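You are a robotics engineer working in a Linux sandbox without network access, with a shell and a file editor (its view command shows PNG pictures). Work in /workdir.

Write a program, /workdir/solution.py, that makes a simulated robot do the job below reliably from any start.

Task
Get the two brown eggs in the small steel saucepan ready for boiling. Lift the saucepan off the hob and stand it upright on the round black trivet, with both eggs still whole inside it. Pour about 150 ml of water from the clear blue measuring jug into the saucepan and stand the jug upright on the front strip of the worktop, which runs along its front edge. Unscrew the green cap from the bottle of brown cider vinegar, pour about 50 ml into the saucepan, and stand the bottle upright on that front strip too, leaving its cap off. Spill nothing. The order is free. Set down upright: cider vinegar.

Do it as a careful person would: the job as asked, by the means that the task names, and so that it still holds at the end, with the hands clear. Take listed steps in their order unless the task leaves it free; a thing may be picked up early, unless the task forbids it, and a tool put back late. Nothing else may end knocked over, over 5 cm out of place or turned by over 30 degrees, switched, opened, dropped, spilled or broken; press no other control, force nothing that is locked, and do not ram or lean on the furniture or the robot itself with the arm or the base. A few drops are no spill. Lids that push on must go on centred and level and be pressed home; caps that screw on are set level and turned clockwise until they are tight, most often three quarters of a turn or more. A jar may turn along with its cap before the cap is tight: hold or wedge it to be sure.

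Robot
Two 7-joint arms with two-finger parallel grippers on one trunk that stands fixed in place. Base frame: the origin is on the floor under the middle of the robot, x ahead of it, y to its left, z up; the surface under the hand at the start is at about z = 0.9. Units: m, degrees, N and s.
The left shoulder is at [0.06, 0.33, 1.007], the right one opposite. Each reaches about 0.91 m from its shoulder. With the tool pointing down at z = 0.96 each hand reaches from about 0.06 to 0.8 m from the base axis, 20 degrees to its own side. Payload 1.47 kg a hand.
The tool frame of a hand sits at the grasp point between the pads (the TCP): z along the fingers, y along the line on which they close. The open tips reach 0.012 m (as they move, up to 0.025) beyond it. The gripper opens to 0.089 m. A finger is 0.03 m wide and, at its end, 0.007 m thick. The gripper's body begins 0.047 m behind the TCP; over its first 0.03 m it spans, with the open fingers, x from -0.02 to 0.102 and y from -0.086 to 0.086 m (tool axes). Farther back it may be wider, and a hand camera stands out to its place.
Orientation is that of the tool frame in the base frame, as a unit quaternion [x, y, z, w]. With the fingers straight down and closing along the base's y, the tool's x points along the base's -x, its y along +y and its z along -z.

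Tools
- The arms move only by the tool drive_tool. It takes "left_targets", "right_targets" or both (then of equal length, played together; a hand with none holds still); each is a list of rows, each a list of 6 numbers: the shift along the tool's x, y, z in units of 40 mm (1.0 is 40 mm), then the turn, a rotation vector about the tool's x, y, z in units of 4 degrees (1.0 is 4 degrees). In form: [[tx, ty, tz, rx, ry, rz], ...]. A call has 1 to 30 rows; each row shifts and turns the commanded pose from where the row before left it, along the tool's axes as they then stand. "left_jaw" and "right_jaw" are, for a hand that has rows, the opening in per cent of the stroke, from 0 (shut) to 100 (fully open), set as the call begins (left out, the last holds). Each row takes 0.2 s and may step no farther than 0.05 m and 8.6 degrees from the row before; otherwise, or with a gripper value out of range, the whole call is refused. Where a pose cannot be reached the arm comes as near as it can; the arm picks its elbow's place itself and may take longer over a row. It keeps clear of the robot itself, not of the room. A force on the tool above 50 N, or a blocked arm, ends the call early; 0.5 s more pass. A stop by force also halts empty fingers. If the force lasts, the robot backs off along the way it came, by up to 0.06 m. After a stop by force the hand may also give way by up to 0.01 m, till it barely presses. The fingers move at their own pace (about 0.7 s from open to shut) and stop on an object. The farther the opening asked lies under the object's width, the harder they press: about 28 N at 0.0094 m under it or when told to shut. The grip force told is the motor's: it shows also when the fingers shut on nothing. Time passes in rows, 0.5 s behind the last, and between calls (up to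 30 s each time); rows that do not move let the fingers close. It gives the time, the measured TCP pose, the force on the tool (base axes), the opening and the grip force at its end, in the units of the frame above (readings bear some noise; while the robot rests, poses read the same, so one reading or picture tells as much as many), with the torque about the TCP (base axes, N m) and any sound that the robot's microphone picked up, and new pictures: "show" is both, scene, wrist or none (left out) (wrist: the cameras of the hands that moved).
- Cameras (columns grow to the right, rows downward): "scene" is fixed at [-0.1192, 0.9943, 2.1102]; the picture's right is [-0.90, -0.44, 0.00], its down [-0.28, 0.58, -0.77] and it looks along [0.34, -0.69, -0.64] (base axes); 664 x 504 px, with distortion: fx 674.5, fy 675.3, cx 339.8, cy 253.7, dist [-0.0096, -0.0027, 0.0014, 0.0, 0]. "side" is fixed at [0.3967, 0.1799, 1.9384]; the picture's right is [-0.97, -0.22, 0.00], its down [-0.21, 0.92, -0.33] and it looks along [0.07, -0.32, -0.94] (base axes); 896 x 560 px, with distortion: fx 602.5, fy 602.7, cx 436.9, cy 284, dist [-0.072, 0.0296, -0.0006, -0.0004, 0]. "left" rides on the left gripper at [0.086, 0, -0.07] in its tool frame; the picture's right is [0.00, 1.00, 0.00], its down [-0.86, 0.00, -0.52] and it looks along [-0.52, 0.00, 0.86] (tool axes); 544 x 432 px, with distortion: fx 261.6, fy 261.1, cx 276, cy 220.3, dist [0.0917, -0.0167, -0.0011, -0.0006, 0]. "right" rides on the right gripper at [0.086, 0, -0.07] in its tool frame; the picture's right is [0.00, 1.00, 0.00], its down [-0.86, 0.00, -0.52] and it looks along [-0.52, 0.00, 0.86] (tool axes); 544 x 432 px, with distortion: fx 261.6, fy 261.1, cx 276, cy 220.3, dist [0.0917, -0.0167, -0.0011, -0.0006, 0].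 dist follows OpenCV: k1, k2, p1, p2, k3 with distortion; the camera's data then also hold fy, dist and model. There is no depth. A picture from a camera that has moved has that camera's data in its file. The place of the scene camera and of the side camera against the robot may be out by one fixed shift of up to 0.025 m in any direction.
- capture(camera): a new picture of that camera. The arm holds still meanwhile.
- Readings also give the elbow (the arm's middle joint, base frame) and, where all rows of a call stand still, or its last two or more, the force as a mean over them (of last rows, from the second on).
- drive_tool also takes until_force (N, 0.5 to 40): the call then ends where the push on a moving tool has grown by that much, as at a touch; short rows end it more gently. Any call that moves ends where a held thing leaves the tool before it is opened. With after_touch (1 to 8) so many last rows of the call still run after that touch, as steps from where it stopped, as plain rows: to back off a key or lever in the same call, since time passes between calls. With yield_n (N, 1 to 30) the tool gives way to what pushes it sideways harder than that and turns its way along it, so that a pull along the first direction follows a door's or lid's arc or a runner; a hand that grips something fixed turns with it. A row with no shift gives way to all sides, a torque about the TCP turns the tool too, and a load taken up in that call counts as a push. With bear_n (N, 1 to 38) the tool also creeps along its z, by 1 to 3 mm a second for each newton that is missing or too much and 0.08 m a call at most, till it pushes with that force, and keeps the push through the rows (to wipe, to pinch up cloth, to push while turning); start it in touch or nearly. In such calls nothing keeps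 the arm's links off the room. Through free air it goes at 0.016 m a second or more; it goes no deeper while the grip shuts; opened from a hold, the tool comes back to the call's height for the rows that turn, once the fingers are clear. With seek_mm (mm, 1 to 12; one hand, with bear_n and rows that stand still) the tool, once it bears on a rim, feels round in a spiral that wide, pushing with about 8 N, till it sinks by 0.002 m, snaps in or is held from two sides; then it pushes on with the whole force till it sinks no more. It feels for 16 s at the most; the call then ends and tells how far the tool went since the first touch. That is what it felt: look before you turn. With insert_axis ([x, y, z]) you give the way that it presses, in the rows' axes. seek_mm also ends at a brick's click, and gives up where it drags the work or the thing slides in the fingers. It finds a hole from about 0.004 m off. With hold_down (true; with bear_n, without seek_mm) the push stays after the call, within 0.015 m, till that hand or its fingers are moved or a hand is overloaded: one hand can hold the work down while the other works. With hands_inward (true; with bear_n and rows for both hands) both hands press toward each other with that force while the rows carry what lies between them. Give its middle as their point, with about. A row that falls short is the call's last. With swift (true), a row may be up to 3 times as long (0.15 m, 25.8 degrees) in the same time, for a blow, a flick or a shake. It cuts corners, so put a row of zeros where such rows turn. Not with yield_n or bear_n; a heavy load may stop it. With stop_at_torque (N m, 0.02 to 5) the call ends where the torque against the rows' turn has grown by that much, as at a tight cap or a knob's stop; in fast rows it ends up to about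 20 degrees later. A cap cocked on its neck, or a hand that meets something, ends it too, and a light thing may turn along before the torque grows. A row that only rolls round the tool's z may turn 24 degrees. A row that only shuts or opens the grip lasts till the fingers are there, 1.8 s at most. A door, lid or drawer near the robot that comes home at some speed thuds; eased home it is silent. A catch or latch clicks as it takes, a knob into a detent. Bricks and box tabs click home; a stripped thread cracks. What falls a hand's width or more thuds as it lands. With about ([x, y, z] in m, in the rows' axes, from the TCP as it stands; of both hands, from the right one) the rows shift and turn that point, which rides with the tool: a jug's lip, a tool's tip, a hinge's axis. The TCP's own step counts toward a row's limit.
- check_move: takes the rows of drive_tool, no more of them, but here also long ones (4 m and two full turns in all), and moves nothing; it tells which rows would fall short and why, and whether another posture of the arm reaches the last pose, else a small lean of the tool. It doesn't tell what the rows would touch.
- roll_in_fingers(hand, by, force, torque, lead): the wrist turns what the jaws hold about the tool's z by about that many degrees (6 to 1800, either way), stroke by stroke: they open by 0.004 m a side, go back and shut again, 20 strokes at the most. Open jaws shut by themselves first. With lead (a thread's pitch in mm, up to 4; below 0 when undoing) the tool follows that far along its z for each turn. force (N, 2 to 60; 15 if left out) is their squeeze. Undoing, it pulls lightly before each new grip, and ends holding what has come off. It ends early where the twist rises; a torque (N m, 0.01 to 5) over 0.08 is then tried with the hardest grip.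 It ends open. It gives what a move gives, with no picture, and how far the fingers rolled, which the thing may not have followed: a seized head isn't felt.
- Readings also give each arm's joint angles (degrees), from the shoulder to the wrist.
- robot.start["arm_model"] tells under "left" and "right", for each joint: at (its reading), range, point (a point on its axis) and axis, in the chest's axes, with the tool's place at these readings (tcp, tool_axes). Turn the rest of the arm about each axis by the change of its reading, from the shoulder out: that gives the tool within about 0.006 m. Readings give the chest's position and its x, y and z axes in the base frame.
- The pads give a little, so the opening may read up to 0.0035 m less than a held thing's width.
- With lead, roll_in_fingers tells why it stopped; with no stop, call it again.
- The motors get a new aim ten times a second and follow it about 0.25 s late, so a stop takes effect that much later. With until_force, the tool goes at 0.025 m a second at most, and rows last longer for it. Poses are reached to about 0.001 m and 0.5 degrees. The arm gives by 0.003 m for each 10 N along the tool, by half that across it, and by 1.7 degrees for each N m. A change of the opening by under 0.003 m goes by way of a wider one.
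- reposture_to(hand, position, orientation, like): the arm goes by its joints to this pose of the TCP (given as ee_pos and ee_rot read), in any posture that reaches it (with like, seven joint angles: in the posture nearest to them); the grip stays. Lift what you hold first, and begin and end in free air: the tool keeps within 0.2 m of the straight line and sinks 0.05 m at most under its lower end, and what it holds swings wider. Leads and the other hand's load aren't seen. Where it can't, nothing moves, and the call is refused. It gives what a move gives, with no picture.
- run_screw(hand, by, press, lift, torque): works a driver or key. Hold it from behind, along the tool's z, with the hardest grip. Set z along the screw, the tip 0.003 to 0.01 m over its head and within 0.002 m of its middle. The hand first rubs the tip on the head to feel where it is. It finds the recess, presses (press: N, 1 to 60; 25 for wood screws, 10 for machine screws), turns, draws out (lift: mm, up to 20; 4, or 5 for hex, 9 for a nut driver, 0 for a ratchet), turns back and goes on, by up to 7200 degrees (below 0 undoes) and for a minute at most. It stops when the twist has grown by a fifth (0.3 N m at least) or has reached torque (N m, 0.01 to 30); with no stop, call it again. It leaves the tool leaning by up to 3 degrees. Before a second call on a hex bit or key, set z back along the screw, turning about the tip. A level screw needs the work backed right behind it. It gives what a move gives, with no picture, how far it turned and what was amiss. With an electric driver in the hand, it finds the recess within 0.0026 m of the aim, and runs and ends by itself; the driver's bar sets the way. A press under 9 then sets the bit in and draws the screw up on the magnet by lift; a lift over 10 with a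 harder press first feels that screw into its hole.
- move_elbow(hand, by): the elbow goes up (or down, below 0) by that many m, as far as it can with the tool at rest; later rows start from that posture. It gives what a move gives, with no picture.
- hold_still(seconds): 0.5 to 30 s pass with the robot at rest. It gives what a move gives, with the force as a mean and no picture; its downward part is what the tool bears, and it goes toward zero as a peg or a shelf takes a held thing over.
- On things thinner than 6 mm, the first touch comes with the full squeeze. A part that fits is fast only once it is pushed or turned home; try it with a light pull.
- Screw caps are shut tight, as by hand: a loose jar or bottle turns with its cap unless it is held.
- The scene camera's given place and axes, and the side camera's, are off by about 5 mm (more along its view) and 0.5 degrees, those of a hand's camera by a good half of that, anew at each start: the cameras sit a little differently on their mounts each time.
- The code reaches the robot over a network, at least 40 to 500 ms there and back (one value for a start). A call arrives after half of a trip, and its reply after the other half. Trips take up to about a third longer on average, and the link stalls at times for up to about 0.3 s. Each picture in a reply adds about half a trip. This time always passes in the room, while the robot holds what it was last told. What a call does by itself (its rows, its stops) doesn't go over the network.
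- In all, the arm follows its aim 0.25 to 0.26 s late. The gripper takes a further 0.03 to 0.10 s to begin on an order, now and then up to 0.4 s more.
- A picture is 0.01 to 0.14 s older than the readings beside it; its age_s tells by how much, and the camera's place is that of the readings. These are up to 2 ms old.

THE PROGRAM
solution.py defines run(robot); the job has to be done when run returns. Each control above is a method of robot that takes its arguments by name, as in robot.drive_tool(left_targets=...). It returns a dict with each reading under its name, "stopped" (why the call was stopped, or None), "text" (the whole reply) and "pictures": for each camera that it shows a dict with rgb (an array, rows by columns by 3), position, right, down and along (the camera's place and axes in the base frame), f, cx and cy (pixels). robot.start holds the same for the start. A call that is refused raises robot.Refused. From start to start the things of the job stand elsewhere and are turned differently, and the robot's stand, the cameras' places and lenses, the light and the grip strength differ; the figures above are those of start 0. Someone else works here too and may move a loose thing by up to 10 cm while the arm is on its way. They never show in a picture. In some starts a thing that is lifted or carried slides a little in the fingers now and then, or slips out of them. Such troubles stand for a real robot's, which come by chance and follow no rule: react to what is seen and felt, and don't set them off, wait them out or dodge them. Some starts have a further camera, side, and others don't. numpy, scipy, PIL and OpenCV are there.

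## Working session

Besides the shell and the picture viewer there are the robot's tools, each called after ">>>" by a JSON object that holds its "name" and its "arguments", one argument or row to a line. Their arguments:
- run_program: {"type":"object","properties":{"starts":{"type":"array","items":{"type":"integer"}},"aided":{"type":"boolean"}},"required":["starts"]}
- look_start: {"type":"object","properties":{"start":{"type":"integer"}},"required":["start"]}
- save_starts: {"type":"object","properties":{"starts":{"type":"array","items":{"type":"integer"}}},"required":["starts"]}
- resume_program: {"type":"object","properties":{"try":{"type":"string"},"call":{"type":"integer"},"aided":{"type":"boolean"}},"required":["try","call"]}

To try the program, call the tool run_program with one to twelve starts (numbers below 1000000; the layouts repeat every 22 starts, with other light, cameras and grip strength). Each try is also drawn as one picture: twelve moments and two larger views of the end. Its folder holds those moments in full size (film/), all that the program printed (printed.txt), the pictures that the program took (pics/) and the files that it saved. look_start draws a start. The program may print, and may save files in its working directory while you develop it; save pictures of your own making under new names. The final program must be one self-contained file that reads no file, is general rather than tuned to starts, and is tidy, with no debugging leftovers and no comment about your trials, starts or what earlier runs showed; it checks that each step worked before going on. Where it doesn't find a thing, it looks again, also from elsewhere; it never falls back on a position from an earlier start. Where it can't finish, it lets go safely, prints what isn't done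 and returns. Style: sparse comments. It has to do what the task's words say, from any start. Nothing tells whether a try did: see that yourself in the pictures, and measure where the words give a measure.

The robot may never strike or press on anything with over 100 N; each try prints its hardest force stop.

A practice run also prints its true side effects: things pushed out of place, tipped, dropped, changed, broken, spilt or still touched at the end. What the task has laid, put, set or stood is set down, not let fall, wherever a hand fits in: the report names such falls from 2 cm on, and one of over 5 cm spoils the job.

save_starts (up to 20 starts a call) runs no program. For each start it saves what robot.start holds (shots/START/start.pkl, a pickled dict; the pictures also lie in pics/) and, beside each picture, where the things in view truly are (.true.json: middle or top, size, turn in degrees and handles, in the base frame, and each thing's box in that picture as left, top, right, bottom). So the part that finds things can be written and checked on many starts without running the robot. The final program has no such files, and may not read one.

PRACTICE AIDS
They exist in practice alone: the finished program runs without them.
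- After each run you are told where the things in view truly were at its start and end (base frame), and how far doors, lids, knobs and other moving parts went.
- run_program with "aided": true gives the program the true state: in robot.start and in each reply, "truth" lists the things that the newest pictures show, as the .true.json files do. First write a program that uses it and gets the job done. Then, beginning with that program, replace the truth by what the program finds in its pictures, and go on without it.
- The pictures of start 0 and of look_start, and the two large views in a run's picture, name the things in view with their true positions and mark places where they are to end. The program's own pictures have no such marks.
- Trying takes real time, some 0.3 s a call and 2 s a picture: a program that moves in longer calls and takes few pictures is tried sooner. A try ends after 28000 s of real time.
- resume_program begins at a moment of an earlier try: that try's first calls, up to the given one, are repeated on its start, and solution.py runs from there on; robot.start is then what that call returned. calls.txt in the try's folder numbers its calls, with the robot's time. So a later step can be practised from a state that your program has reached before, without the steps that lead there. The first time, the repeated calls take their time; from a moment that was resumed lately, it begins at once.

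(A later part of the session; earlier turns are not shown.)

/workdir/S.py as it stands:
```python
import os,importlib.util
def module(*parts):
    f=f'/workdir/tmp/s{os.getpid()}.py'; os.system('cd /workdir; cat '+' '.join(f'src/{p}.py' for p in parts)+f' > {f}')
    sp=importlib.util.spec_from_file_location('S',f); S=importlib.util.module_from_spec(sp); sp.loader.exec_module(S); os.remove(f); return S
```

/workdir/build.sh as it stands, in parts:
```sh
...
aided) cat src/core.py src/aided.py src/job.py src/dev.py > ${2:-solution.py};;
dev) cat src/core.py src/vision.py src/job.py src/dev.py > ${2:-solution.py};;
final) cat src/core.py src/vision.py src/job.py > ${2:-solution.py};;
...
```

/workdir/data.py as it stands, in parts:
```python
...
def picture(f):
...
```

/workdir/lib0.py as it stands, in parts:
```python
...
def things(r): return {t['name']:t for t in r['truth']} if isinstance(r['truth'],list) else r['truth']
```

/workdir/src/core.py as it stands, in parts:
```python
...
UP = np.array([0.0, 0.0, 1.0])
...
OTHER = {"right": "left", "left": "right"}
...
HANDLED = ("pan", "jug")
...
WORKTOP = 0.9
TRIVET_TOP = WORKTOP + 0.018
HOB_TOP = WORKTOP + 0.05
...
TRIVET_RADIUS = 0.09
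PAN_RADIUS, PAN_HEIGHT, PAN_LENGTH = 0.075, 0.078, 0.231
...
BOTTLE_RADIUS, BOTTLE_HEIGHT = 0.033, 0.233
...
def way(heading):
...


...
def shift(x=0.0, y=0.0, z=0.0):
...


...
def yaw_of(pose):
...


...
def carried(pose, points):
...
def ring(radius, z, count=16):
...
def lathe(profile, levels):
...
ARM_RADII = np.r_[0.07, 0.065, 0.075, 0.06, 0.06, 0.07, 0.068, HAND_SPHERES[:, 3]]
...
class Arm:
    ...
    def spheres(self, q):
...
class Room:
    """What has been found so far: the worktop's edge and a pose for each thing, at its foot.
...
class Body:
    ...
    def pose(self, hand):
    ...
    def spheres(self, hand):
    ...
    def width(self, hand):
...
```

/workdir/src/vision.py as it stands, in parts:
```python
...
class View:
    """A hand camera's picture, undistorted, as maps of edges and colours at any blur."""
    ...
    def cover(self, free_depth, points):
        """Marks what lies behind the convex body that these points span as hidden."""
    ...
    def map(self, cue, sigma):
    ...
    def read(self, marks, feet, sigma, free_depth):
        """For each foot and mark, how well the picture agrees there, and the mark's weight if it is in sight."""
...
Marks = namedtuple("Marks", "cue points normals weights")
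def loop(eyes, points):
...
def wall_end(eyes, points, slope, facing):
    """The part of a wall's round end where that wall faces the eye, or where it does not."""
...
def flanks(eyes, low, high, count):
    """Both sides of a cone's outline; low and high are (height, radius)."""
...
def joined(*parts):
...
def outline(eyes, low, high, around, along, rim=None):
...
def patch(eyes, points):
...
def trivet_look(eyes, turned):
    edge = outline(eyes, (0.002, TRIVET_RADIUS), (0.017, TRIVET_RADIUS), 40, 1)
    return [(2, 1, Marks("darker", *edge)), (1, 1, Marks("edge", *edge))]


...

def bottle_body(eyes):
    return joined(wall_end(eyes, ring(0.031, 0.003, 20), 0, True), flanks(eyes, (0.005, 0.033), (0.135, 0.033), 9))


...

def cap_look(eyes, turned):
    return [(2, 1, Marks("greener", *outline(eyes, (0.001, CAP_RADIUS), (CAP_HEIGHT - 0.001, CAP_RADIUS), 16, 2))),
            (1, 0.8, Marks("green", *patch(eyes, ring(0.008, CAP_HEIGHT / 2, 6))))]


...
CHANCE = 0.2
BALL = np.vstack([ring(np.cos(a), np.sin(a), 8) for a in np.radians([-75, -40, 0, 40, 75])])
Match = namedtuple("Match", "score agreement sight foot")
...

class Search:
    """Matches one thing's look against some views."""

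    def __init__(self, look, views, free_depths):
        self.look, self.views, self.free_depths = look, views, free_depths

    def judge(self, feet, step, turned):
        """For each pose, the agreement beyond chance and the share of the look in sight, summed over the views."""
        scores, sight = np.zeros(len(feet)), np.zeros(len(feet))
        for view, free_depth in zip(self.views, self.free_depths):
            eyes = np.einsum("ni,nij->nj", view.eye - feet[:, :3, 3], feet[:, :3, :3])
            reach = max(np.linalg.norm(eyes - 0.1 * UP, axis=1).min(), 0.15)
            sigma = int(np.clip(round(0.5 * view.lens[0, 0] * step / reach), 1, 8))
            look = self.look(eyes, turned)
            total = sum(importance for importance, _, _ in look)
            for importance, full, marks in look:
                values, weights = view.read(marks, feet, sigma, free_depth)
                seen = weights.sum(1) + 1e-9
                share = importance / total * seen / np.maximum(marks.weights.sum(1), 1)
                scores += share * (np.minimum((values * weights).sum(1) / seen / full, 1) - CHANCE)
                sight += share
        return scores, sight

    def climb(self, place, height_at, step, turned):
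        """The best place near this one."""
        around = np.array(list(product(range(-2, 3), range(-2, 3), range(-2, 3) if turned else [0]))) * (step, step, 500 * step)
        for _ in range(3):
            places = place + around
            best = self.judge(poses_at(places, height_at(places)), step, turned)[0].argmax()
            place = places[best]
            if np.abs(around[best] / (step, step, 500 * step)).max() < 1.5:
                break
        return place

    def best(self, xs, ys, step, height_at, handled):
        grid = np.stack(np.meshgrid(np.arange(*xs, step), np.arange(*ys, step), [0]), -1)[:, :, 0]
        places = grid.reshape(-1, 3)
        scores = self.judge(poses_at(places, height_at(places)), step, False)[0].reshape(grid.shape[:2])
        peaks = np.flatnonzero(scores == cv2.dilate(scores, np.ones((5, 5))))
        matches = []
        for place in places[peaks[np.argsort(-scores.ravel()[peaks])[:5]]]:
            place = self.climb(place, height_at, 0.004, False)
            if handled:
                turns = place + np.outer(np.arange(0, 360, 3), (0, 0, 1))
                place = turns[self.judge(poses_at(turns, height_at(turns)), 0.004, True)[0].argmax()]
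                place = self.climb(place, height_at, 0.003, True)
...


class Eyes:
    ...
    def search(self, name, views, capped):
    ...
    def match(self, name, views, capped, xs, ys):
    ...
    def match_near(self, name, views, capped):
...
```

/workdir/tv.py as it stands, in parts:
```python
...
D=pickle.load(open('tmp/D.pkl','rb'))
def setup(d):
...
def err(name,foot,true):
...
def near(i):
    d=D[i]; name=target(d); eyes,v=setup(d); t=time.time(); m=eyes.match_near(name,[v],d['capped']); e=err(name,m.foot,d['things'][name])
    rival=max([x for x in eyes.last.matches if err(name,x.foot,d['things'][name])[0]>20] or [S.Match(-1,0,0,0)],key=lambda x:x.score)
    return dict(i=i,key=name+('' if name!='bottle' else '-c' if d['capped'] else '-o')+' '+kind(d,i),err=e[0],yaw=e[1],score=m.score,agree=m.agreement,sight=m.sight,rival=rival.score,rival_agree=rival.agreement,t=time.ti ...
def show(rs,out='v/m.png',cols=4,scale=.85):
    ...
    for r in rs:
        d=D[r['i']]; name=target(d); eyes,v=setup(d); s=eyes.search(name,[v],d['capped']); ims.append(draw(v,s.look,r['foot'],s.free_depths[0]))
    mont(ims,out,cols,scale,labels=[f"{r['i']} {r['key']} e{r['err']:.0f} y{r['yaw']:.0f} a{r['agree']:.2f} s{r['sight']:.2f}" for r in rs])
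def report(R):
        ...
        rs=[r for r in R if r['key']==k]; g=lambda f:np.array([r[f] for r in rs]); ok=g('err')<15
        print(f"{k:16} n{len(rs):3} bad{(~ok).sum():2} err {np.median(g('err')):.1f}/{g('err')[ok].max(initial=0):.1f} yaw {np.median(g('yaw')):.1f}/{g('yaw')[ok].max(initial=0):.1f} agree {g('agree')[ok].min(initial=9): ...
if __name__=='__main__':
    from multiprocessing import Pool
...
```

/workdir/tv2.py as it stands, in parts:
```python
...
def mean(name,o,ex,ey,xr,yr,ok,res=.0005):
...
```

```bash
cd /workdir && python3 - <<'EOF'
s=open('src/vision.py').read()
def rep(a,b):
    global s
    assert a in s,a
    s=s.replace(a,b)
rep('''    edge = outline(eyes, (0.002, TRIVET_RADIUS), (0.017, TRIVET_RADIUS), 40, 1)
    return [(2, 1, Marks("darker", *edge)), (1, 1, Marks("edge", *edge))]
''','''    return [(2, 1, Marks("darker", *outline(eyes, (0, 0.093), (0.018, 0.091), 40, 1))),
            (1, 1, Marks("edge", *loop(eyes, ring(0.087, 0.014, 40))))]
''')
old=s[s.index("def bottle_body(eyes):"):s.index("def cap_look(")]
rep(old,'''def bottle_look(eyes):
    sides = flanks(eyes, (0.005, 0.0318), (0.137, 0.0318), 9)
    return [(2, 1, Marks("edge", *joined(sides, wall_end(eyes, ring(0.031, 0.003, 16), 0, True)))),
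            (0.8, 1, Marks("darker", *joined(sides, wall_end(eyes, ring(0.031, 0.006, 16), 0, True)))),
            (0.4, 1, Marks("edge", *loop(eyes, ring(0.03, 0.139, 20)))),
            (0.6, 1, Marks("edge", *flanks(eyes, (0.14, 0.031), (0.2, 0.0135), 5)))]


def capped_bottle_look(eyes, turned):
    return bottle_look(eyes) + [(2, 1, Marks("greener", *outline(eyes, (0.213, 0.0155), (0.235, 0.0155), 16, 3))),
                                (1, 0.8, Marks("green", *patch(eyes, ring(0.008, 0.228, 6))))]


def open_bottle_look(eyes, turned):
    band = ring(0.0145, 0.215, 16)
    neck = joined(loop(eyes, band), loop(eyes, ring(0.012, BOTTLE_HEIGHT, 12)))
    return bottle_look(eyes) + [(0.8, 1, Marks("edge", *neck)), (1.2, 0.4, Marks("green", *patch(eyes, band)))]


''')
old=s[s.index("class Search:"):]
rep(old,'''class Search:
    """Matches one thing's look against some views."""

    def __init__(self, room, name, views, capped):
        self.room, self.name, self.views = room, name, views
        self.look = {"trivet": trivet_look, "pan": pan_look, "jug": jug_look, "cap": cap_look,
                     "bottle": capped_bottle_look if capped else open_bottle_look}[name]
        self.free_depths = [view.free_depth.copy() for view in views]
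        if name == "trivet" and "pan" in room.things:
            for view, free_depth in zip(views, self.free_depths):
                view.cover(free_depth, carried(room.things["pan"], lathe(((0, 0.07), (PAN_HEIGHT, PAN_RADIUS)), 2)))

    def feet(self, places):
        """Poses from rows of x, y and yaw, each on what lies there."""
        feet = np.tile(shift(z=WORKTOP), (len(places), 1, 1))
        feet[:, :3, 0], feet[:, :3, 1], feet[:, :2, 3] = way(places[:, 2]), way(places[:, 2] + 90), places[:, :2]
        if self.name == "pan":
            trivet = self.room.things.get("trivet", shift(9))
            feet[np.linalg.norm(places[:, :2] - trivet[:2, 3], axis=1) < TRIVET_RADIUS, 2, 3] = TRIVET_TOP
            feet[places[:, 0] > self.room.edge + 0.35, 2, 3] = HOB_TOP
        return feet

    def judge(self, feet, step, turned):
        """For each pose, the agreement beyond chance and the share of the look in sight, summed over the views."""
        scores, sight = np.zeros(len(feet)), np.full(len(feet), 1e-9)
        for view, free_depth in zip(self.views, self.free_depths):
            eyes = np.einsum("ni,nij->nj", view.eye - feet[:, :3, 3], feet[:, :3, :3])
            reach = max(np.linalg.norm(eyes - 0.1 * UP, axis=1).min(), 0.15)
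            sigma = int(np.clip(round(0.5 * view.lens[0, 0] * step / reach), 1, 8))
            look = self.look(eyes, turned)
            total = sum(importance for importance, _, _ in look)
            for importance, full, marks in look:
                values, weights = view.read(marks, feet, sigma, free_depth)
                seen = weights.sum(1) + 1e-9
                share = importance / total * seen / np.maximum(marks.weights.sum(1), 1)
                scores += share * (np.minimum((values * weights).sum(1) / seen / full, 1) - CHANCE)
                sight += share
        return scores, sight

    def best_of(self, places, step, turned):
        return places[self.judge(self.feet(places), step, turned)[0].argmax()]

    def climb(self, place, step, turned, times=2):
        around = np.array(list(product(range(-2, 3), range(-2, 3), range(-2, 3) if turned else [0])))
        for _ in range(times):
            place = self.best_of(place + around * (step, step, 500 * step), step, turned)
        return place

    def settle(self, place):
        """The match within about 0.015 m of this place."""
        turned = self.name in HANDLED
        feet = self.feet(self.climb(self.climb(place, 0.003, turned), 0.001, turned)[None])
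        (score,), (sight,) = self.judge(feet, 0.003, turned)
        return Match(score, CHANCE + score / sight, sight, feet[0])

    def within(self, xs, ys):
        step = 0.007 if self.name in ("bottle", "cap") else 0.01
        grid = np.stack(np.meshgrid(np.arange(*xs, step), np.arange(*ys, step), [0]), -1)[:, :, 0]
        places = grid.reshape(-1, 3)
        scores = np.hstack([self.judge(self.feet(part), step, False)[0] for part in np.array_split(places, 1 + len(places) // 2500)])
        peaks = np.flatnonzero(scores == cv2.dilate(scores.reshape(grid.shape[:2]), np.ones((5, 5))).ravel())
        matches = []
        for place in places[peaks[np.argsort(-scores[peaks])[:5]]]:
            place = self.climb(place, 0.004, False, 1)
            if self.name in HANDLED:
                place = self.best_of(place + np.outer(np.arange(0, 360, 3), (0, 0, 1)), 0.004, True)
            matches.append(self.settle(place))
        self.matches = matches
        return max(matches, key=lambda match: match.score)

    def as_before(self):
        foot = self.room.things[self.name]
        return self.settle(np.r_[foot[:2, 3], yaw_of(foot)])

    def nearby(self):
        x, y = self.room.things[self.name][:2, 3]
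        return self.within((max(x - 0.13, self.room.edge), x + 0.131), (y - 0.13, y + 0.131))

    def anywhere(self):
        return self.within((self.room.edge + 0.01, self.room.edge + (0.7 if self.name == "pan" else 0.32)), (-0.75, 0.75))


def line_strengths(views, xs):
    """How clearly a line along y shows at each x, at the worktop's height."""
    ys = np.arange(-0.7, 0.7, 0.01)
    points, feet = np.outer(ys, (0, 1, 0)), np.array([shift(x, 0, WORKTOP) for x in xs])
    total, seen = np.zeros(len(xs)), np.full(len(xs), 20.0)
    for view in views:
        normals = np.cross((0, 1, 0), view.eye - feet[:, None, :3, 3] - points)
        values, weights = view.read(Marks("edge", points, normals, np.ones(len(ys))), feet, 1, view.free_depth)
        total += (values * weights).sum(1)
        seen += weights.sum(1)
    return total / seen


class Eyes:
    """Finds the worktop's edge and the things in the hand cameras' pictures, and notes them in the room."""

    def __init__(self, body, room):
        self.body, self.room = body, room

    def take(self, hand):
        view = View(self.body.picture(hand))
        tool, half = self.body.pose(hand), self.body.width(hand) / 2
        for side in (1, -1):
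            pad = product((-0.017, 0.017), (half - 0.002, half + 0.012), (-0.03, 0.027 - 0.25 * half))
            link = product((-0.02, 0.02), (half, half + 0.028), (-0.035, -0.008 - 0.25 * half))
            base = product((-0.02, 0.02), (0.03, 0.09), (-0.05, -0.045))
            for corners in (list(pad), [*link, *base]):
                view.cover(view.free_depth, carried(tool, np.multiply(corners, (1, side, 1))))
        view.cover(view.free_depth, carried(tool, np.array(list(product((-0.02, 0.036), (-0.07, 0.07), (-0.05, -0.048))))))
        for centre, radius in zip(self.body.spheres(OTHER[hand]), ARM_RADII):
            view.cover(view.free_depth, centre + radius * BALL)
        return view
''')
open('src/vision.py','w').write(s)
s=open('tv.py').read()
rep("m=eyes.match_near(name,[v],d['capped']);","se=S.Search(eyes.room,name,[v],d['capped']); m=se.nearby(); old=se.as_before();")
rep("eyes.last.matches","se.matches")
rep("foot=m.foot)","foot=m.foot,old=old,olderr=err(name,old.foot,d['things'][name]))")
rep("s=eyes.search(name,[v],d['capped'])","s=S.Search(eyes.room,name,[v],d['capped'])")
rep(""" t {g('t').mean():.1f}",""",""" old: err {max(r['olderr'][0] for r in rs):.0f} agree {min(r['old'].agreement for r in rs):.2f} ratio {min(r['old'].score/r['score'] for r in rs):.2f}",""")
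open('tv.py','w').write(s)
EOF
cat > tsv.py <<'EOF'
from tv import *
groups=[]
for i,d in enumerate(D):
    if 'survey' in d['stack'] and i+3<len(D) and all('survey' in x['stack'] for x in D[i:i+4]) and (not groups or groups[-1]+4<=i): groups.append(i)
def one(i):
    d=D[i]; vs=[setup(x)[1] for x in D[i:i+4]]; room=S.Room(); room.edge=d['edge']; room.things=dict(d['things']); out=[]; t=time.time()
    xs=np.arange(.12,.75,.002); L=S.line_strengths(vs,xs); pk=[k for k in range(3,len(xs)-3) if L[k]==L[k-3:k+4].max() and L[k]>.15]
    line=' '.join(f'{(xs[k]-d["edge"])*1000:.0f}:{L[k]:.2f}' for k in pk)
    for name in('trivet','pan','jug','bottle')+(() if d['capped'] else ('cap',)):
        se=S.Search(room,name,vs,d['capped']); m=se.anywhere(); e=err(name,m.foot,d['things'][name])
        rival=max([x for x in se.matches if err(name,x.foot,d['things'][name])[0]>20] or [S.Match(-1,0,0,0)],key=lambda x:x.score)
        out.append(dict(i=i,key=name+(' first' if d['capped'] else ' last'),err=e[0],yaw=e[1],score=m.score,agree=m.agreement,sight=m.sight,rival=rival.score,rival_agree=rival.agreement,t=time.time()-t,foot=m.foot,old=m,olderr=e))
    return out,line
if __name__=='__main__':
    from multiprocessing import Pool
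    R=Pool(2).map(one,groups); report([r for x,_ in R for r in x]); print('t',np.mean([x[-1]['t'] for x,_ in R])); pickle.dump(R,open('tmp/RS.pkl','wb'))
    if len(sys.argv)>1:
        for x,l in R[::2]: print(x[0]['i'],l)
EOF
export OMP_NUM_THREADS=1 OPENBLAS_NUM_THREADS=1; python3 tv.py; python3 tsv.py 1
```

```text
Traceback (most recent call last):
  File "/workdir/tv.py", line 51, in <module>
    R=Pool(2).map(near,idx); report(R); pickle.dump(R,open('tmp/R.pkl','wb'))
multiprocessing.pool.MaybeEncodingError: Error sending result: '[{'i': 82, 'key': 'jug far', 'err': np.float64(3.162277660168268), 'yaw': 1.4999999999999716, 'score': np.float64(0.4058084808979193), 'agree': np.float64(0.6874480667391005), 'sight': np.float64(0.8325163408948801), 'rival': np.float64(0.05690633722278603), 'rival_agree': np.float64(0.34602380833832613), 't': 0.900324821472168, 'foot': array([[-0.968,  0.25 ,  0.   ,  0.475],
       [-0.25 , -0.968,  0.   , -0.163],
       [ 0.   ,  0.   ,  1.   ,  0.9  ],
       [ 0.   ,  0.   ,  0.   ,  1.   ]]), 'old': Match(score=np.float64(0.4058084808979202), agreement=np.float64(0.6874480667391016), sight=np.float64(0.8325163408948801), foot=array([[-0.968,  0.25 ,  0.   ,  0.475],
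       [-0.25 , -0.968,  0.   , -0.163],
       [ 0.   ,  0.   ,  1.   ,  0.9  ],
       [ 0.   ,  0.   ,  0.   ,  1.   ]])), 'olderr': (np.float64(3.162277660168382), 1.5)}, {'i': 83, 'key': 'jug near', 'err': np.float64(6.082762530298125), 'yaw': 7.500000000000028, 'score': np.float64(0.21080768545827772), 'agree': np.float64(0.5536253173462964), 'sight': np.float64(0.596132898629085), 'rival': np.float64(0.1172444368266693), 'rival_agree': np.float64(0.3909609985831436), 't': 0.9780495166778564, 'foot': array([[-0.989,  0.148,  0.   ,  0.475],
       [-0.148, -0.989,  0.   , -0.166],
       [ 0.   ,  0.   ,  1.   ,  0.9  ],
       [ 0.   ,  0.   ,  0.   ,  1.   ]]), 'old': Match(score=np.float64(0.19644087079758088), agreement=np.float64(0.5107896724889043), sight=np.float64(0.6320701367726245), foot=array([[-0.972,  0.233,  0.   ,  0.473],
       [-0.233, -0.972,  0.   , -0.154],
       [ 0.   ,  0.   ,  1.   ,  0.9  ],
       [ 0.   ,  0.   ,  0.   ,  1.   ]])), 'olderr': (np.float64(6.708203932499375), 2.5)}, {'i': 86, 'key': 'jug after', 'err': np.float64(1.2481733859890354), 'yaw': 1.5, 'score': np.float64(0.2721549837993202), 'agree': np.float64(0.7057213507311668), 'sight': np.float64(0.5381520542999445), 'rival': np.float64(0.055355610704886864), 'rival_agree': np.float64(0.37618131306327107), 't': 0.8980040550231934, 'foot': array([[-0.725,  0.688,  0.   ,  0.431],
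       [-0.688, -0.725,  0.   , -0.197],
       [ 0.   ,  0.   ,  1.   ,  0.9  ],
       [ 0.   ,  0.   ,  0.   ,  1.   ]]), 'old': Match(score=np.float64(0.27282050766625454), agreement=np.float64(0.7069580344186428), sight=np.float64(0.5381520542999445), foot=array([[-0.725,  0.688,  0.   ,  0.431],
       [-0.688, -0.725,  0.   , -0.197],
       [ 0.   ,  0.   ,  1.   ,  0.9  ],
       [ 0.   ,  0.   ,  0.   ,  1.   ]])), 'olderr': (np.float64(1.4142135623730963), 1.5)}, {'i': 87, 'key': 'bottle-o far', 'err': np.float64(2.9999999999998916), 'yaw': 0.0, 'score': np.float64(0.5218053669582219), 'agree': np.float64(0.721805366409825), 'sight': np.float64(1.0000000010509607), 'rival': np.float64(0.0653176785325623), 'rival_agree': np.float64(0.29386584115874514), 't': 0.5667738914489746, 'foot': array([[1.   , 0.   , 0.   , 0.473],
       [0.   , 1.   , 0.   , 0.259],
       [0.   , 0.   , 1.   , 0.9  ],
       [0.   , 0.   , 0.   , 1.   ]]), 'old': Match(score=np.float64(0.5218053669582223), agreement=np.float64(0.7218053664098254), sight=np.float64(1.0000000010509607), foot=array([[1.   , 0.   , 0.   , 0.473],
       [0.   , 1.   , 0.   , 0.259],
       [0.   , 0.   , 1.   , 0.9  ],
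       [0.   , 0.   , 0.   , 1.   ]])), 'olderr': (np.float64(3.0000000000000027), 0.0)}, {'i': 88, 'key': 'bottle-o near', 'err': np.float64(8.544003745317395), 'yaw': 0.0, 'score': np.float64(0.24699812640274116), 'agree': np.float64(0.6024126771581358), 'sight': np.float64(0.6137931044992364), 'rival': np.float64(0.07232863994098396), 'rival_agree': np.float64(0.32166650548610215), 't': 0.6382179260253906, 'foot': array([[1.   , 0.   , 0.   , 0.473],
       [0.   , 1.   , 0.   , 0.251],
       [0.   , 0.   , 1.   , 0.9  ],
       [0.   , 0.   , 0.   , 1.   ]]), 'old': Match(score=np.float64(0.24699812640273994), agreement=np.float64(0.6024126771581338), sight=np.float64(0.6137931044992364), foot=array([[1.   , 0.   , 0.   , 0.473],
       [0.   , 1.   , 0.   , 0.251],
       [0.   , 0.   , 1.   , 0.9  ],
       [0.   , 0.   , 0.   , 1.   ]])), 'olderr': (np.float64(8.544003745317537), 0.0)}, {'i': 91, 'key': 'bottle-o after', 'err': np.float64(4.123105625617583), 'yaw': 0.0, 'score': np.float64(0.4381038667591227), 'agree': np.float64(0.6381038662986929), 'sight': np.float64(1.0000000010509607), 'rival': np.float64(0.001775047126950496), 'rival_agree': np.float64(0.2919220783571007), 't': 0.617175817489624, 'foot': array([[1.   , 0.   , 0.   , 0.43 ],
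       [0.   , 1.   , 0.   , 0.258],
       [0.   , 0.   , 1.   , 0.9  ],
       [0.   , 0.   , 0.   , 1.   ]]), 'old': Match(score=np.float64(0.43810386675912416), agreement=np.float64(0.6381038662986942), sight=np.float64(1.0000000010509607), foot=array([[1.   , 0.   , 0.   , 0.43 ],
       [0.   , 1.   , 0.   , 0.258],
       [0.   , 0.   , 1.   , 0.9  ],
       [0.   , 0.   , 0.   , 1.   ]])), 'olderr': (np.float64(4.123105625617665), 0.0)}, {'i': 100, 'key': 'bottle-c far', 'err': np.float64(1.000000000000112), 'yaw': 0.0, 'score': np.float64(0.6336834100017098), 'agree': np.float64(0.8336834093256962), 'sight': np.float64(1.0000000010668004), 'rival': np.float64(0.11552045167108398), 'rival_agree': np.float64(0.31552045154792596), 't': 0.7424044609069824, 'foot': array([[1.   , 0.   , 0.   , 0.358],
       [0.   , 1.   , 0.   , 0.062],
       [0.   , 0.   , 1.   , 0.9  ],
       [0.   , 0.   , 0.   , 1.   ]]), 'old': Match(score=np.float64(0.633683410001711), agreement=np.float64(0.8336834093256973), sight=np.float64(1.0000000010668004), foot=array([[1.   , 0.   , 0.   , 0.358],
       [0.   , 1.   , 0.   , 0.062],
       [0.   , 0.   , 1.   , 0.9  ],
       [0.   , 0.   , 0.   , 1.   ]])), 'olderr': (np.float64(1.0000000000000009), 0.0)}, {'i': 101, 'key': 'bottle-c near', 'err': np.float64(2.2360679774999035), 'yaw': 0.0, 'score': np.float64(0.21285480163085557), 'agree': np.float64(0.6065765865562956), 'sight': np.float64(0.5235294128315063), 'rival': np.float64(0.06537336626541017), 'rival_agree': np.float64(0.3481796298435166), 't': 0.6661782264709473, 'foot': array([[1.   , 0.   , 0.   , 0.359],
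       [0.   , 1.   , 0.   , 0.061],
       [0.   , 0.   , 1.   , 0.9  ],
       [0.   , 0.   , 0.   , 1.   ]]), 'old': Match(score=np.float64(0.21285480163085835), agreement=np.float64(0.606576586556301), sight=np.float64(0.5235294128315063), foot=array([[1.   , 0.   , 0.   , 0.359],
       [0.   , 1.   , 0.   , 0.061],
       [0.   , 0.   , 1.   , 0.9  ],
       [0.   , 0.   , 0.   , 1.   ]])), 'olderr': (np.float64(2.2360679774997916), 0.0)}, {'i': 104, 'key': 'cap after', 'err': np.float64(3.162277660168391), 'yaw': 0.0, 'score': np.float64(0.8000000000711112), 'agree': np.float64(0.9999999992000002), 'sight': np.float64(1.0000000010888888), 'rival': np.float64(0.07695729385504042), 'rival_agree': np.float64(0.96957293017061), 't': 0.21229243278503418, 'foot': array([[1.   , 0.   , 0.   , 0.301],
       [0.   , 1.   , 0.   , 0.184],
       [0.   , 0.   , 1.   , 0.9  ],
       [0.   , 0.   , 0.   , 1.   ]]), 'old': Match(score=np.float64(0.8000000000711112), agreement=np.float64(0.9999999992000002), sight=np.float64(1.0000000010888888), foot=array([[1.   , 0.   , 0.   , 0.301],
       [0.   , 1.   , 0.   , 0.184],
       [0.   , 0.   , 1.   , 0.9  ],
       [0.   , 0.   , 0.   , 1.   ]])), 'olderr': (np.float64(3.162277660168382), 0.0)}, {'i': 113, 'key': 'pan far', 'err': np.float64(4.123105625617529), 'yaw': 0.5, 'score': np.float64(0.6691946252102452), 'agree': np.float64(0.9348019405733965), 'sight': np.float64(0.9107142867478615), 'rival': np.float64(0.27380920131372133), 'rival_agree': np.float64(0.5524900057941293), 't': 0.6269745826721191, 'foot': array([[-0.998,  0.061,  0.   ,  0.763],
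       [-0.061, -0.998,  0.   , -0.141],
       [ 0.   ,  0.   ,  1.   ,  0.95 ],
       [ 0.   ,  0.   ,  0.   ,  1.   ]]), 'old': Match(score=np.float64(0.6691946252102432), agreement=np.float64(0.9348019405733943), sight=np.float64(0.9107142867478615), foot=array([[-0.998,  0.061,  0.   ,  0.763],
       [-0.061, -0.998,  0.   , -0.141],
       [ 0.   ,  0.   ,  1.   ,  0.95 ],
       [ 0.   ,  0.   ,  0.   ,  1.   ]])), 'olderr': (np.float64(4.123105625617665), 0.5)}, {'i': 114, 'key': 'pan near', 'err': np.float64(3.1622776601684524), 'yaw': 1.5, 'score': np.float64(0.6028217784170552), 'agree': np.float64(0.888939174519982), 'sight': np.float64(0.8750000010335759), 'rival': np.float64(0.19155338986198833), 'rival_agree': np.float64(0.4719016735026533), 't': 0.5677862167358398, 'foot': array([[-0.995,  0.096,  0.   ,  0.766],
       [-0.096, -0.995,  0.   , -0.137],
       [ 0.   ,  0.   ,  1.   ,  0.95 ],
       [ 0.   ,  0.   ,  0.   ,  1.   ]]), 'old': Match(score=np.float64(0.5759431227378579), agreement=np.float64(0.8582207109228992), sight=np.float64(0.8750000010335759), foot=array([[-0.998,  0.061,  0.   ,  0.764],
       [-0.061, -0.998,  0.   , -0.142],
       [ 0.   ,  0.   ,  1.   ,  0.95 ],
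       [ 0.   ,  0.   ,  0.   ,  1.   ]])), 'olderr': (np.float64(3.6055512754639927), 0.5)}, {'i': 117, 'key': 'pan after', 'err': np.float64(5.099019513592752), 'yaw': 0.4999999999999716, 'score': np.float64(0.7285714285982893), 'agree': np.float64(0.9999999991215687), 'sight': np.float64(0.9107142867478615), 'rival': np.float64(0.10260604038663275), 'rival_agree': np.float64(0.3154706966521705), 't': 0.5444774627685547, 'foot': array([[-1.   ,  0.009,  0.   ,  0.273],
       [-0.009, -1.   ,  0.   , -0.152],
       [ 0.   ,  0.   ,  1.   ,  0.918],
       [ 0.   ,  0.   ,  0.   ,  1.   ]]), 'old': Match(score=np.float64(0.7285714285982893), agreement=np.float64(0.9999999991215687), sight=np.float64(0.9107142867478615), foot=array([[-1.   ,  0.009,  0.   ,  0.273],
       [-0.009, -1.   ,  0.   , -0.152],
       [ 0.   ,  0.   ,  1.   ,  0.918],
       [ 0.   ,  0.   ,  0.   ,  1.   ]])), 'olderr': (np.float64(5.09901951359279), 0.5)}, {'i': 118, 'key': 'jug far', 'err': np.float64(5.656854249492424), 'yaw': 1.9999999999999716, 'score': np.float64(0.5313320426205826), 'agree': np.float64(0.7642137820641846), 'sight': np.float64(0.9417211339232026), 'rival': np.float64(0.06248796149232623), 'rival_agree': np.float64(0.26641303832875696), 't': 0.7349259853363037, 'foot': array([[-0.423,  0.906,  0.   ,  0.384],
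       [-0.906, -0.423,  0.   , -0.436],
       [ 0.   ,  0.   ,  1.   ,  0.9  ],
       [ 0.   ,  0.   ,  0.   ,  1.   ]]), 'old': Match(score=np.float64(0.531332042620582), agreement=np.float64(0.7642137820641839), sight=np.float64(0.9417211339232026), foot=array([[-0.423,  0.906,  0.   ,  0.384],
       [-0.906, -0.423,  0.   , -0.436],
       [ 0.   ,  0.   ,  1.   ,  0.9  ],
       [ 0.   ,  0.   ,  0.   ,  1.   ]])), 'olderr': (np.float64(5.656854249492385), 2.0)}, {'i': 119, 'key': 'jug near', 'err': np.float64(5.00000000000006), 'yaw': 3.0, 'score': np.float64(0.41275083247158467), 'agree': np.float64(0.7223646892356423), 'sight': np.float64(0.790158372066742), 'rival': np.float64(0.08467324627075834), 'rival_agree': np.float64(0.3675105689257727), 't': 0.9525923728942871, 'foot': array([[-0.438,  0.899,  0.   ,  0.384],
       [-0.899, -0.438,  0.   , -0.435],
       [ 0.   ,  0.   ,  1.   ,  0.9  ],
       [ 0.   ,  0.   ,  0.   ,  1.   ]]), 'old': Match(score=np.float64(0.41275083247158534), agreement=np.float64(0.722364689235643), sight=np.float64(0.790158372066742), foot=array([[-0.438,  0.899,  0.   ,  0.384],
       [-0.899, -0.438,  0.   , -0.435],
       [ 0.   ,  0.   ,  1.   ,  0.9  ],
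       [ 0.   ,  0.   ,  0.   ,  1.   ]])), 'olderr': (np.float64(5.000000000000004), 3.0)}, {'i': 122, 'key': 'jug after', 'err': np.float64(5.0990195135929195), 'yaw': 2.5, 'score': np.float64(0.5739998290293109), 'agree': np.float64(0.7909867469520133), 'sight': np.float64(0.9712566855173796), 'rival': np.float64(0.015595985254117711), 'rival_agree': np.float64(0.22457714506557874), 't': 0.8998870849609375, 'foot': array([[ 0.462,  0.887,  0.   ,  0.341],
       [-0.887,  0.462,  0.   , -0.431],
       [ 0.   ,  0.   ,  1.   ,  0.9  ],
       [ 0.   ,  0.   ,  0.   ,  1.   ]]), 'old': Match(score=np.float64(0.5554606539085414), agreement=np.float64(0.772132263393412), sight=np.float64(0.9708605674744009), foot=array([[ 0.5  ,  0.866,  0.   ,  0.339],
       [-0.866,  0.5  ,  0.   , -0.432],
       [ 0.   ,  0.   ,  1.   ,  0.9  ],
       [ 0.   ,  0.   ,  0.   ,  1.   ]])), 'olderr': (np.float64(3.0000000000000027), 0.0)}, {'i': 131, 'key': 'bottle-o far', 'err': np.float64(2.2360679774998786), 'yaw': 0.0, 'score': np.float64(0.5431713090587451), 'agree': np.float64(0.7431713084874563), 'sight': np.float64(1.0000000010517653), 'rival': np.float64(0.08372872605711024), 'rival_agree': np.float64(0.2907374085534647), 't': 0.5533008575439453, 'foot': array([[1.   , 0.   , 0.   , 0.358],
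       [0.   , 1.   , 0.   , 0.063],
       [0.   , 0.   , 1.   , 0.9  ],
       [0.   , 0.   , 0.   , 1.   ]]), 'old': Match(score=np.float64(0.5431713090587464), agreement=np.float64(0.7431713084874576), sight=np.float64(1.0000000010517653), foot=array([[1.   , 0.   , 0.   , 0.358],
       [0.   , 1.   , 0.   , 0.063],
       [0.   , 0.   , 1.   , 0.9  ],
       [0.   , 0.   , 0.   , 1.   ]])), 'olderr': (np.float64(2.2360679774997916), 0.0)}, {'i': 132, 'key': 'bottle-o near', 'err': np.float64(2.8284271247462907), 'yaw': 0.0, 'score': np.float64(0.2242741157189728), 'agree': np.float64(0.5653904126243761), 'sight': np.float64(0.6137931044992364), 'rival': np.float64(0.05064999149660252), 'rival_agree': np.float64(0.3017208968352658), 't': 0.6366209983825684, 'foot': array([[1.   , 0.   , 0.   , 0.358],
       [0.   , 1.   , 0.   , 0.06 ],
       [0.   , 0.   , 1.   , 0.9  ],
       [0.   , 0.   , 0.   , 1.   ]]), 'old': Match(score=np.float64(0.2242741157189752), agreement=np.float64(0.5653904126243801), sight=np.float64(0.6137931044992364), foot=array([[1.   , 0.   , 0.   , 0.358],
       [0.   , 1.   , 0.   , 0.06 ],
       [0.   , 0.   , 1.   , 0.9  ],
       [0.   , 0.   , 0.   , 1.   ]])), 'olderr': (np.float64(2.8284271247461925), 0.0)}, {'i': 135, 'key': 'bottle-o after', 'err': np.float64(1.000000000000112), 'yaw': 0.0, 'score': np.float64(0.5110211473391109), 'agree': np.float64(0.7110211468020478), 'sight': np.float64(1.0000000010509607), 'rival': np.float64(0.04269174647715919), 'rival_agree': np.float64(0.6217238172626226), 't': 0.5499203205108643, 'foot': array([[1.   , 0.   , 0.   , 0.336],
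< truncated lines 112-291 >
...1.   , 0.   , 0.   , 0.359],
       [0.   , 1.   , 0.   , 0.156],
       [0.   , 0.   , 1.   , 0.9  ],
       [0.   , 0.   , 0.   , 1.   ]])), 'olderr': (np.float64(6.000000000000116), 0.0)}, {'i': 33, 'key': 'pan last', 'err': np.float64(3.605551275463592), 'yaw': 0.5, 'score': np.float64(1.2584866179555634), 'agree': np.float64(0.9368964363224235), 'sight': np.float64(1.7078201982305719), 'rival': np.float64(0.45682440259641005), 'rival_agree': np.float64(0.47043900088251805), 't': 4.363106727600098, 'foot': array([[-1.   , -0.009,  0.   ,  0.358],
       [ 0.009, -1.   ,  0.   ,  0.157],
       [ 0.   ,  0.   ,  1.   ,  0.918],
       [ 0.   ,  0.   ,  0.   ,  1.   ]]), 'old': Match(score=np.float64(1.2584866179555634), agreement=np.float64(0.9368964363224235), sight=np.float64(1.7078201982305719), foot=array([[-1.   , -0.009,  0.   ,  0.358],
       [ 0.009, -1.   ,  0.   ,  0.157],
       [ 0.   ,  0.   ,  1.   ,  0.918],
       [ 0.   ,  0.   ,  0.   ,  1.   ]])), 'olderr': (np.float64(3.605551275463592), 0.5)}, {'i': 33, 'key': 'jug last', 'err': np.float64(1.7720779386418464), 'yaw': 0.5, 'score': np.float64(1.2536944707407078), 'agree': np.float64(0.9187043972915585), 'sight': np.float64(1.7443812441739086), 'rival': np.float64(0.08885046116241599), 'rival_agree': np.float64(0.24847917366277344), 't': 8.20557689666748, 'foot': array([[ 0.713,  0.701,  0.   ,  0.387],
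       [-0.701,  0.713,  0.   , -0.173],
       [ 0.   ,  0.   ,  1.   ,  0.9  ],
       [ 0.   ,  0.   ,  0.   ,  1.   ]]), 'old': Match(score=np.float64(1.2536944707407078), agreement=np.float64(0.9187043972915585), sight=np.float64(1.7443812441739086), foot=array([[ 0.713,  0.701,  0.   ,  0.387],
       [-0.701,  0.713,  0.   , -0.173],
       [ 0.   ,  0.   ,  1.   ,  0.9  ],
       [ 0.   ,  0.   ,  0.   ,  1.   ]])), 'olderr': (np.float64(1.7720779386418464), 0.5)}, {'i': 33, 'key': 'bottle last', 'err': np.float64(4.242640687120074), 'yaw': 0.0, 'score': np.float64(0.275904582912894), 'agree': np.float64(0.497175307787651), 'sight': np.float64(0.9284236465232967), 'rival': np.float64(0.2709144826774482), 'rival_agree': np.float64(0.3306906716578455), 't': 11.228079795837402, 'foot': array([[1.   , 0.   , 0.   , 0.389],
       [0.   , 1.   , 0.   , 0.367],
       [0.   , 0.   , 1.   , 0.9  ],
       [0.   , 0.   , 0.   , 1.   ]]), 'old': Match(score=np.float64(0.275904582912894), agreement=np.float64(0.497175307787651), sight=np.float64(0.9284236465232967), foot=array([[1.   , 0.   , 0.   , 0.389],
       [0.   , 1.   , 0.   , 0.367],
       [0.   , 0.   , 1.   , 0.9  ],
       [0.   , 0.   , 0.   , 1.   ]])), 'olderr': (np.float64(4.242640687120074), 0.0)}, {'i': 33, 'key': 'cap last', 'err': np.float64(3.1622776601688036), 'yaw': 0.0, 'score': np.float64(0.5910458507619234), 'agree': np.float64(0.791045849960728), 'sight': np.float64(1.0000000013555554), 'rival': np.float64(0.054070195131360105), 'rival_agree': np.float64(0.35207242322717425), 't': 12.113344430923462, 'foot': array([[1.   , 0.   , 0.   , 0.387],
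       [0.   , 1.   , 0.   , 0.533],
       [0.   , 0.   , 1.   , 0.9  ],
       [0.   , 0.   , 0.   , 1.   ]]), 'old': Match(score=np.float64(0.5910458507619234), agreement=np.float64(0.791045849960728), sight=np.float64(1.0000000013555554), foot=array([[1.   , 0.   , 0.   , 0.387],
       [0.   , 1.   , 0.   , 0.533],
       [0.   , 0.   , 1.   , 0.9  ],
       [0.   , 0.   , 0.   , 1.   ]])), 'olderr': (np.float64(3.1622776601688036), 0.0)}], '-21:0.79 -3:0.89 187:0.18 277:0.84 293:0.50 359:0.41 373:0.25'), ([{'i': 37, 'key': 'trivet first', 'err': np.float64(8.400361489980555e-13), 'yaw': 0.0, 'score': np.float64(1.4197217308965613), 'agree': np.float64(0.6466540275436683), 'sight': np.float64(3.178571429668254), 'rival': np.float64(0.07738333899681174), 'rival_agree': np.float64(0.2554782401475459), 't': 1.7665724754333496, 'foot': array([[1.   , 0.   , 0.   , 0.515],
       [0.   , 1.   , 0.   , 0.187],
       [0.   , 0.   , 1.   , 0.9  ],
       [0.   , 0.   , 0.   , 1.   ]]), 'old': Match(score=np.float64(1.4197217308965613), agreement=np.float64(0.6466540275436683), sight=np.float64(3.178571429668254), foot=array([[1.   , 0.   , 0.   , 0.515],
       [0.   , 1.   , 0.   , 0.187],
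       [0.   , 0.   , 1.   , 0.9  ],
       [0.   , 0.   , 0.   , 1.   ]])), 'olderr': (np.float64(8.400361489980555e-13), 0.0)}, {'i': 37, 'key': 'pan first', 'err': np.float64(0.9222682682234237), 'yaw': 0.5, 'score': np.float64(1.2612558415694697), 'agree': np.float64(0.8036780093146603), 'sight': np.float64(2.089285715411996), 'rival': np.float64(0.31140240258805246), 'rival_agree': np.float64(0.3275060514888244), 't': 4.775398254394531, 'foot': array([[-0.998,  0.061,  0.   ,  0.916],
       [-0.061, -0.998,  0.   ,  0.16 ],
       [ 0.   ,  0.   ,  1.   ,  0.95 ],
       [ 0.   ,  0.   ,  0.   ,  1.   ]]), 'old': Match(score=np.float64(1.2612558415694697), agreement=np.float64(0.8036780093146603), sight=np.float64(2.089285715411996), foot=array([[-0.998,  0.061,  0.   ,  0.916],
       [-0.061, -0.998,  0.   ,  0.16 ],
       [ 0.   ,  0.   ,  1.   ,  0.95 ],
       [ 0.   ,  0.   ,  0.   ,  1.   ]])), 'olderr': (np.float64(0.9222682682234237), 0.5)}, {'i': 37, 'key': 'jug first', 'err': np.float64(2.2987840543577933), 'yaw': 0.4999999999999716, 'score': np.float64(1.6210929579332043), 'agree': np.float64(0.861294217832024), 'sight': np.float64(2.4513944235710525), 'rival': np.float64(0.21251173374580423), 'rival_agree': np.float64(0.2759964564513633), 't': 8.29177975654602, 'foot': array([[ 0.061,  0.998,  0.   ,  0.491],
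       [-0.998,  0.061,  0.   , -0.126],
       [ 0.   ,  0.   ,  1.   ,  0.9  ],
       [ 0.   ,  0.   ,  0.   ,  1.   ]]), 'old': Match(score=np.float64(1.6210929579332043), agreement=np.float64(0.861294217832024), sight=np.float64(2.4513944235710525), foot=array([[ 0.061,  0.998,  0.   ,  0.491],
       [-0.998,  0.061,  0.   , -0.126],
       [ 0.   ,  0.   ,  1.   ,  0.9  ],
       [ 0.   ,  0.   ,  0.   ,  1.   ]])), 'olderr': (np.float64(2.2987840543577933), 0.4999999999999716)}, {'i': 37, 'key': 'bottle first', 'err': np.float64(5.000000000001059), 'yaw': 0.0, 'score': np.float64(1.0977237030766742), 'agree': np.float64(0.8287500990162247), 'sight': np.float64(1.7458823542043658), 'rival': np.float64(0.1721188837630486), 'rival_agree': np.float64(0.28947024176568703), 't': 11.91312575340271, 'foot': array([[1.   , 0.   , 0.   , 0.552],
       [0.   , 1.   , 0.   , 0.412],
       [0.   , 0.   , 1.   , 0.9  ],
       [0.   , 0.   , 0.   , 1.   ]]), 'old': Match(score=np.float64(1.0977237030766742), agreement=np.float64(0.8287500990162247), sight=np.float64(1.7458823542043658), foot=array([[1.   , 0.   , 0.   , 0.552],
       [0.   , 1.   , 0.   , 0.412],
       [0.   , 0.   , 1.   , 0.9  ],
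       [0.   , 0.   , 0.   , 1.   ]])), 'olderr': (np.float64(5.000000000001059), 0.0)}], '-121:0.72 -103:0.64 -23:0.51 1:0.66 181:0.17 201:0.16 277:0.77 293:0.43 361:0.40 375:0.26'), ([{'i': 64, 'key': 'trivet last', 'err': np.float64(4.472135954998889), 'yaw': 0.0, 'score': np.float64(0.6997258664914447), 'agree': np.float64(0.533960072468821), 'sight': np.float64(2.0952380963349206), 'rival': np.float64(0.03654002063362918), 'rival_agree': np.float64(0.2141575725642088), 't': 1.7586982250213623, 'foot': array([[1.   , 0.   , 0.   , 0.517],
       [0.   , 1.   , 0.   , 0.183],
       [0.   , 0.   , 1.   , 0.9  ],
       [0.   , 0.   , 0.   , 1.   ]]), 'old': Match(score=np.float64(0.6997258664914447), agreement=np.float64(0.533960072468821), sight=np.float64(2.0952380963349206), foot=array([[1.   , 0.   , 0.   , 0.517],
       [0.   , 1.   , 0.   , 0.183],
       [0.   , 0.   , 1.   , 0.9  ],
       [0.   , 0.   , 0.   , 1.   ]])), 'olderr': (np.float64(4.472135954998889), 0.0)}, {'i': 64, 'key': 'pan last', 'err': np.float64(2.3497381769517447), 'yaw': 2.842170943040401e-14, 'score': np.float64(1.888051319808366), 'agree': np.float64(0.8841185826585194), 'sight': np.float64(2.759830485047348), 'rival': np.float64(0.6205788462247522), 'rival_agree': np.float64(0.4151822616241656), 't': 4.166554689407349, 'foot': array([[-0.966,  0.259,  0.   ,  0.519],
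       [-0.259, -0.966,  0.   ,  0.191],
       [ 0.   ,  0.   ,  1.   ,  0.918],
       [ 0.   ,  0.   ,  0.   ,  1.   ]]), 'old': Match(score=np.float64(1.888051319808366), agreement=np.float64(0.8841185826585194), sight=np.float64(2.759830485047348), foot=array([[-0.966,  0.259,  0.   ,  0.519],
       [-0.259, -0.966,  0.   ,  0.191],
       [ 0.   ,  0.   ,  1.   ,  0.918],
       [ 0.   ,  0.   ,  0.   ,  1.   ]])), 'olderr': (np.float64(2.3497381769517447), 2.842170943040401e-14)}, {'i': 64, 'key': 'jug last', 'err': np.float64(1.8899291855678815), 'yaw': 2.842170943040401e-14, 'score': np.float64(1.4638084800638405), 'agree': np.float64(0.7905519372813785), 'sight': np.float64(2.4787125190081025), 'rival': np.float64(0.06626261545751098), 'rival_agree': np.float64(0.2337493592389246), 't': 8.001309394836426, 'foot': array([[-0.934,  0.358,  0.   ,  0.485],
       [-0.358, -0.934,  0.   , -0.062],
       [ 0.   ,  0.   ,  1.   ,  0.9  ],
       [ 0.   ,  0.   ,  0.   ,  1.   ]]), 'old': Match(score=np.float64(1.4638084800638405), agreement=np.float64(0.7905519372813785), sight=np.float64(2.4787125190081025), foot=array([[-0.934,  0.358,  0.   ,  0.485],
       [-0.358, -0.934,  0.   , -0.062],
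       [ 0.   ,  0.   ,  1.   ,  0.9  ],
       [ 0.   ,  0.   ,  0.   ,  1.   ]])), 'olderr': (np.float64(1.8899291855678815), 2.842170943040401e-14)}, {'i': 64, 'key': 'bottle last', 'err': np.float64(6.324555320337624), 'yaw': 0.0, 'score': np.float64(0.5645141967693356), 'agree': np.float64(0.5816063331704654), 'sight': np.float64(1.4793103460292005), 'rival': np.float64(0.2633186046300733), 'rival_agree': np.float64(0.31423603439552517), 't': 11.302253723144531, 'foot': array([[1.   , 0.   , 0.   , 0.485],
       [0.   , 1.   , 0.   , 0.451],
       [0.   , 0.   , 1.   , 0.9  ],
       [0.   , 0.   , 0.   , 1.   ]]), 'old': Match(score=np.float64(0.5645141967693356), agreement=np.float64(0.5816063331704654), sight=np.float64(1.4793103460292005), foot=array([[1.   , 0.   , 0.   , 0.485],
       [0.   , 1.   , 0.   , 0.451],
       [0.   , 0.   , 1.   , 0.9  ],
       [0.   , 0.   , 0.   , 1.   ]])), 'olderr': (np.float64(6.324555320337624), 0.0)}, {'i': 64, 'key': 'cap last', 'err': np.float64(6.708203932500319), 'yaw': 0.0, 'score': np.float64(0.44705846912800185), 'agree': np.float64(0.5725487238524929), 'sight': np.float64(1.2000000013555554), 'rival': np.float64(0.03019498168189469), 'rival_agree': np.float64(0.23019498164096372), 't': 12.53840970993042, 'foot': array([[1.   , 0.   , 0.   , 0.482],
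       [0.   , 1.   , 0.   , 0.616],
       [0.   , 0.   , 1.   , 0.9  ],
       [0.   , 0.   , 0.   , 1.   ]]), 'old': Match(score=np.float64(0.44705846912800185), agreement=np.float64(0.5725487238524929), sight=np.float64(1.2000000013555554), foot=array([[1.   , 0.   , 0.   , 0.482],
       [0.   , 1.   , 0.   , 0.616],
       [0.   , 0.   , 1.   , 0.9  ],
       [0.   , 0.   , 0.   , 1.   ]])), 'olderr': (np.float64(6.708203932500319), 0.0)}], '-121:0.67 -103:0.62 -23:0.45 1:0.63 277:0.74 293:0.46 361:0.41 373:0.25'), ([{'i': 68, 'key': 'trivet first', 'err': np.float64(3.605551275463738), 'yaw': 0.0, 'score': np.float64(1.25667572205418), 'agree': np.float64(0.6610982554312839), 'sight': np.float64(2.725396826493651), 'rival': np.float64(0.038423695366610076), 'rival_agree': np.float64(0.24073525965976658), 't': 2.1113052368164062, 'foot': array([[1.   , 0.   , 0.   , 0.49 ],
       [0.   , 1.   , 0.   , 0.041],
       [0.   , 0.   , 1.   , 0.9  ],
       [0.   , 0.   , 0.   , 1.   ]]), 'old': Match(score=np.float64(1.25667572205418), agreement=np.float64(0.6610982554312839), sight=np.float64(2.725396826493651), foot=array([[1.   , 0.   , 0.   , 0.49 ],
       [0.   , 1.   , 0.   , 0.041],
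       [0.   , 0.   , 1.   , 0.9  ],
       [0.   , 0.   , 0.   , 1.   ]])), 'olderr': (np.float64(3.605551275463738), 0.0)}, {'i': 68, 'key': 'pan first', 'err': np.float64(1.9612687906924788), 'yaw': 3.4999999999999716, 'score': np.float64(1.1764307273411636), 'agree': np.float64(0.6990918234820627), 'sight': np.float64(2.3571428582689347), 'rival': np.float64(0.3886127943590908), 'rival_agree': np.float64(0.6629500887718375), 't': 5.201846122741699, 'foot': array([[-0.991,  0.131,  0.   ,  0.868],
       [-0.131, -0.991,  0.   ,  0.062],
       [ 0.   ,  0.   ,  1.   ,  0.95 ],
       [ 0.   ,  0.   ,  0.   ,  1.   ]]), 'old': Match(score=np.float64(1.1764307273411636), agreement=np.float64(0.6990918234820627), sight=np.float64(2.3571428582689347), foot=array([[-0.991,  0.131,  0.   ,  0.868],
       [-0.131, -0.991,  0.   ,  0.062],
       [ 0.   ,  0.   ,  1.   ,  0.95 ],
       [ 0.   ,  0.   ,  0.   ,  1.   ]])), 'olderr': (np.float64(1.9612687906924788), 3.4999999999999716)}, {'i': 68, 'key': 'jug first', 'err': np.float64(4.003733869714994), 'yaw': 2.842170943040401e-14, 'score': np.float64(1.4231296305945977), 'agree': np.float64(0.7622956763893778), 'sight': np.float64(2.5309275712963353), 'rival': np.float64(0.049959674933430155), 'rival_agree': np.float64(0.3149435613846208), 't': 9.404390573501587, 'foot': array([[-0.961,  0.276,  0.   ,  0.476],
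       [-0.276, -0.961,  0.   , -0.156],
       [ 0.   ,  0.   ,  1.   ,  0.9  ],
       [ 0.   ,  0.   ,  0.   ,  1.   ]]), 'old': Match(score=np.float64(1.4231296305945977), agreement=np.float64(0.7622956763893778), sight=np.float64(2.5309275712963353), foot=array([[-0.961,  0.276,  0.   ,  0.476],
       [-0.276, -0.961,  0.   , -0.156],
       [ 0.   ,  0.   ,  1.   ,  0.9  ],
       [ 0.   ,  0.   ,  0.   ,  1.   ]])), 'olderr': (np.float64(4.003733869714994), 2.842170943040401e-14)}, {'i': 68, 'key': 'bottle first', 'err': np.float64(2.236067977498923), 'yaw': 0.0, 'score': np.float64(1.1398987671514091), 'agree': np.float64(0.7536894531096339), 'sight': np.float64(2.0587330330196885), 'rival': np.float64(0.07868560320451298), 'rival_agree': np.float64(0.3395851522656096), 't': 13.385769844055176, 'foot': array([[1.   , 0.   , 0.   , 0.475],
       [0.   , 1.   , 0.   , 0.257],
       [0.   , 0.   , 1.   , 0.9  ],
       [0.   , 0.   , 0.   , 1.   ]]), 'old': Match(score=np.float64(1.1398987671514091), agreement=np.float64(0.7536894531096339), sight=np.float64(2.0587330330196885), foot=array([[1.   , 0.   , 0.   , 0.475],
       [0.   , 1.   , 0.   , 0.257],
       [0.   , 0.   , 1.   , 0.9  ],
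       [0.   , 0.   , 0.   , 1.   ]])), 'olderr': (np.float64(2.236067977498923), 0.0)}], '-71:0.88 -53:0.82 -1:0.79 277:0.81 293:0.45 361:0.41 375:0.26')]'. Reason: 'PicklingError("Can't pickle <class 'S.Match'>: attribute lookup Match on S failed")'
```

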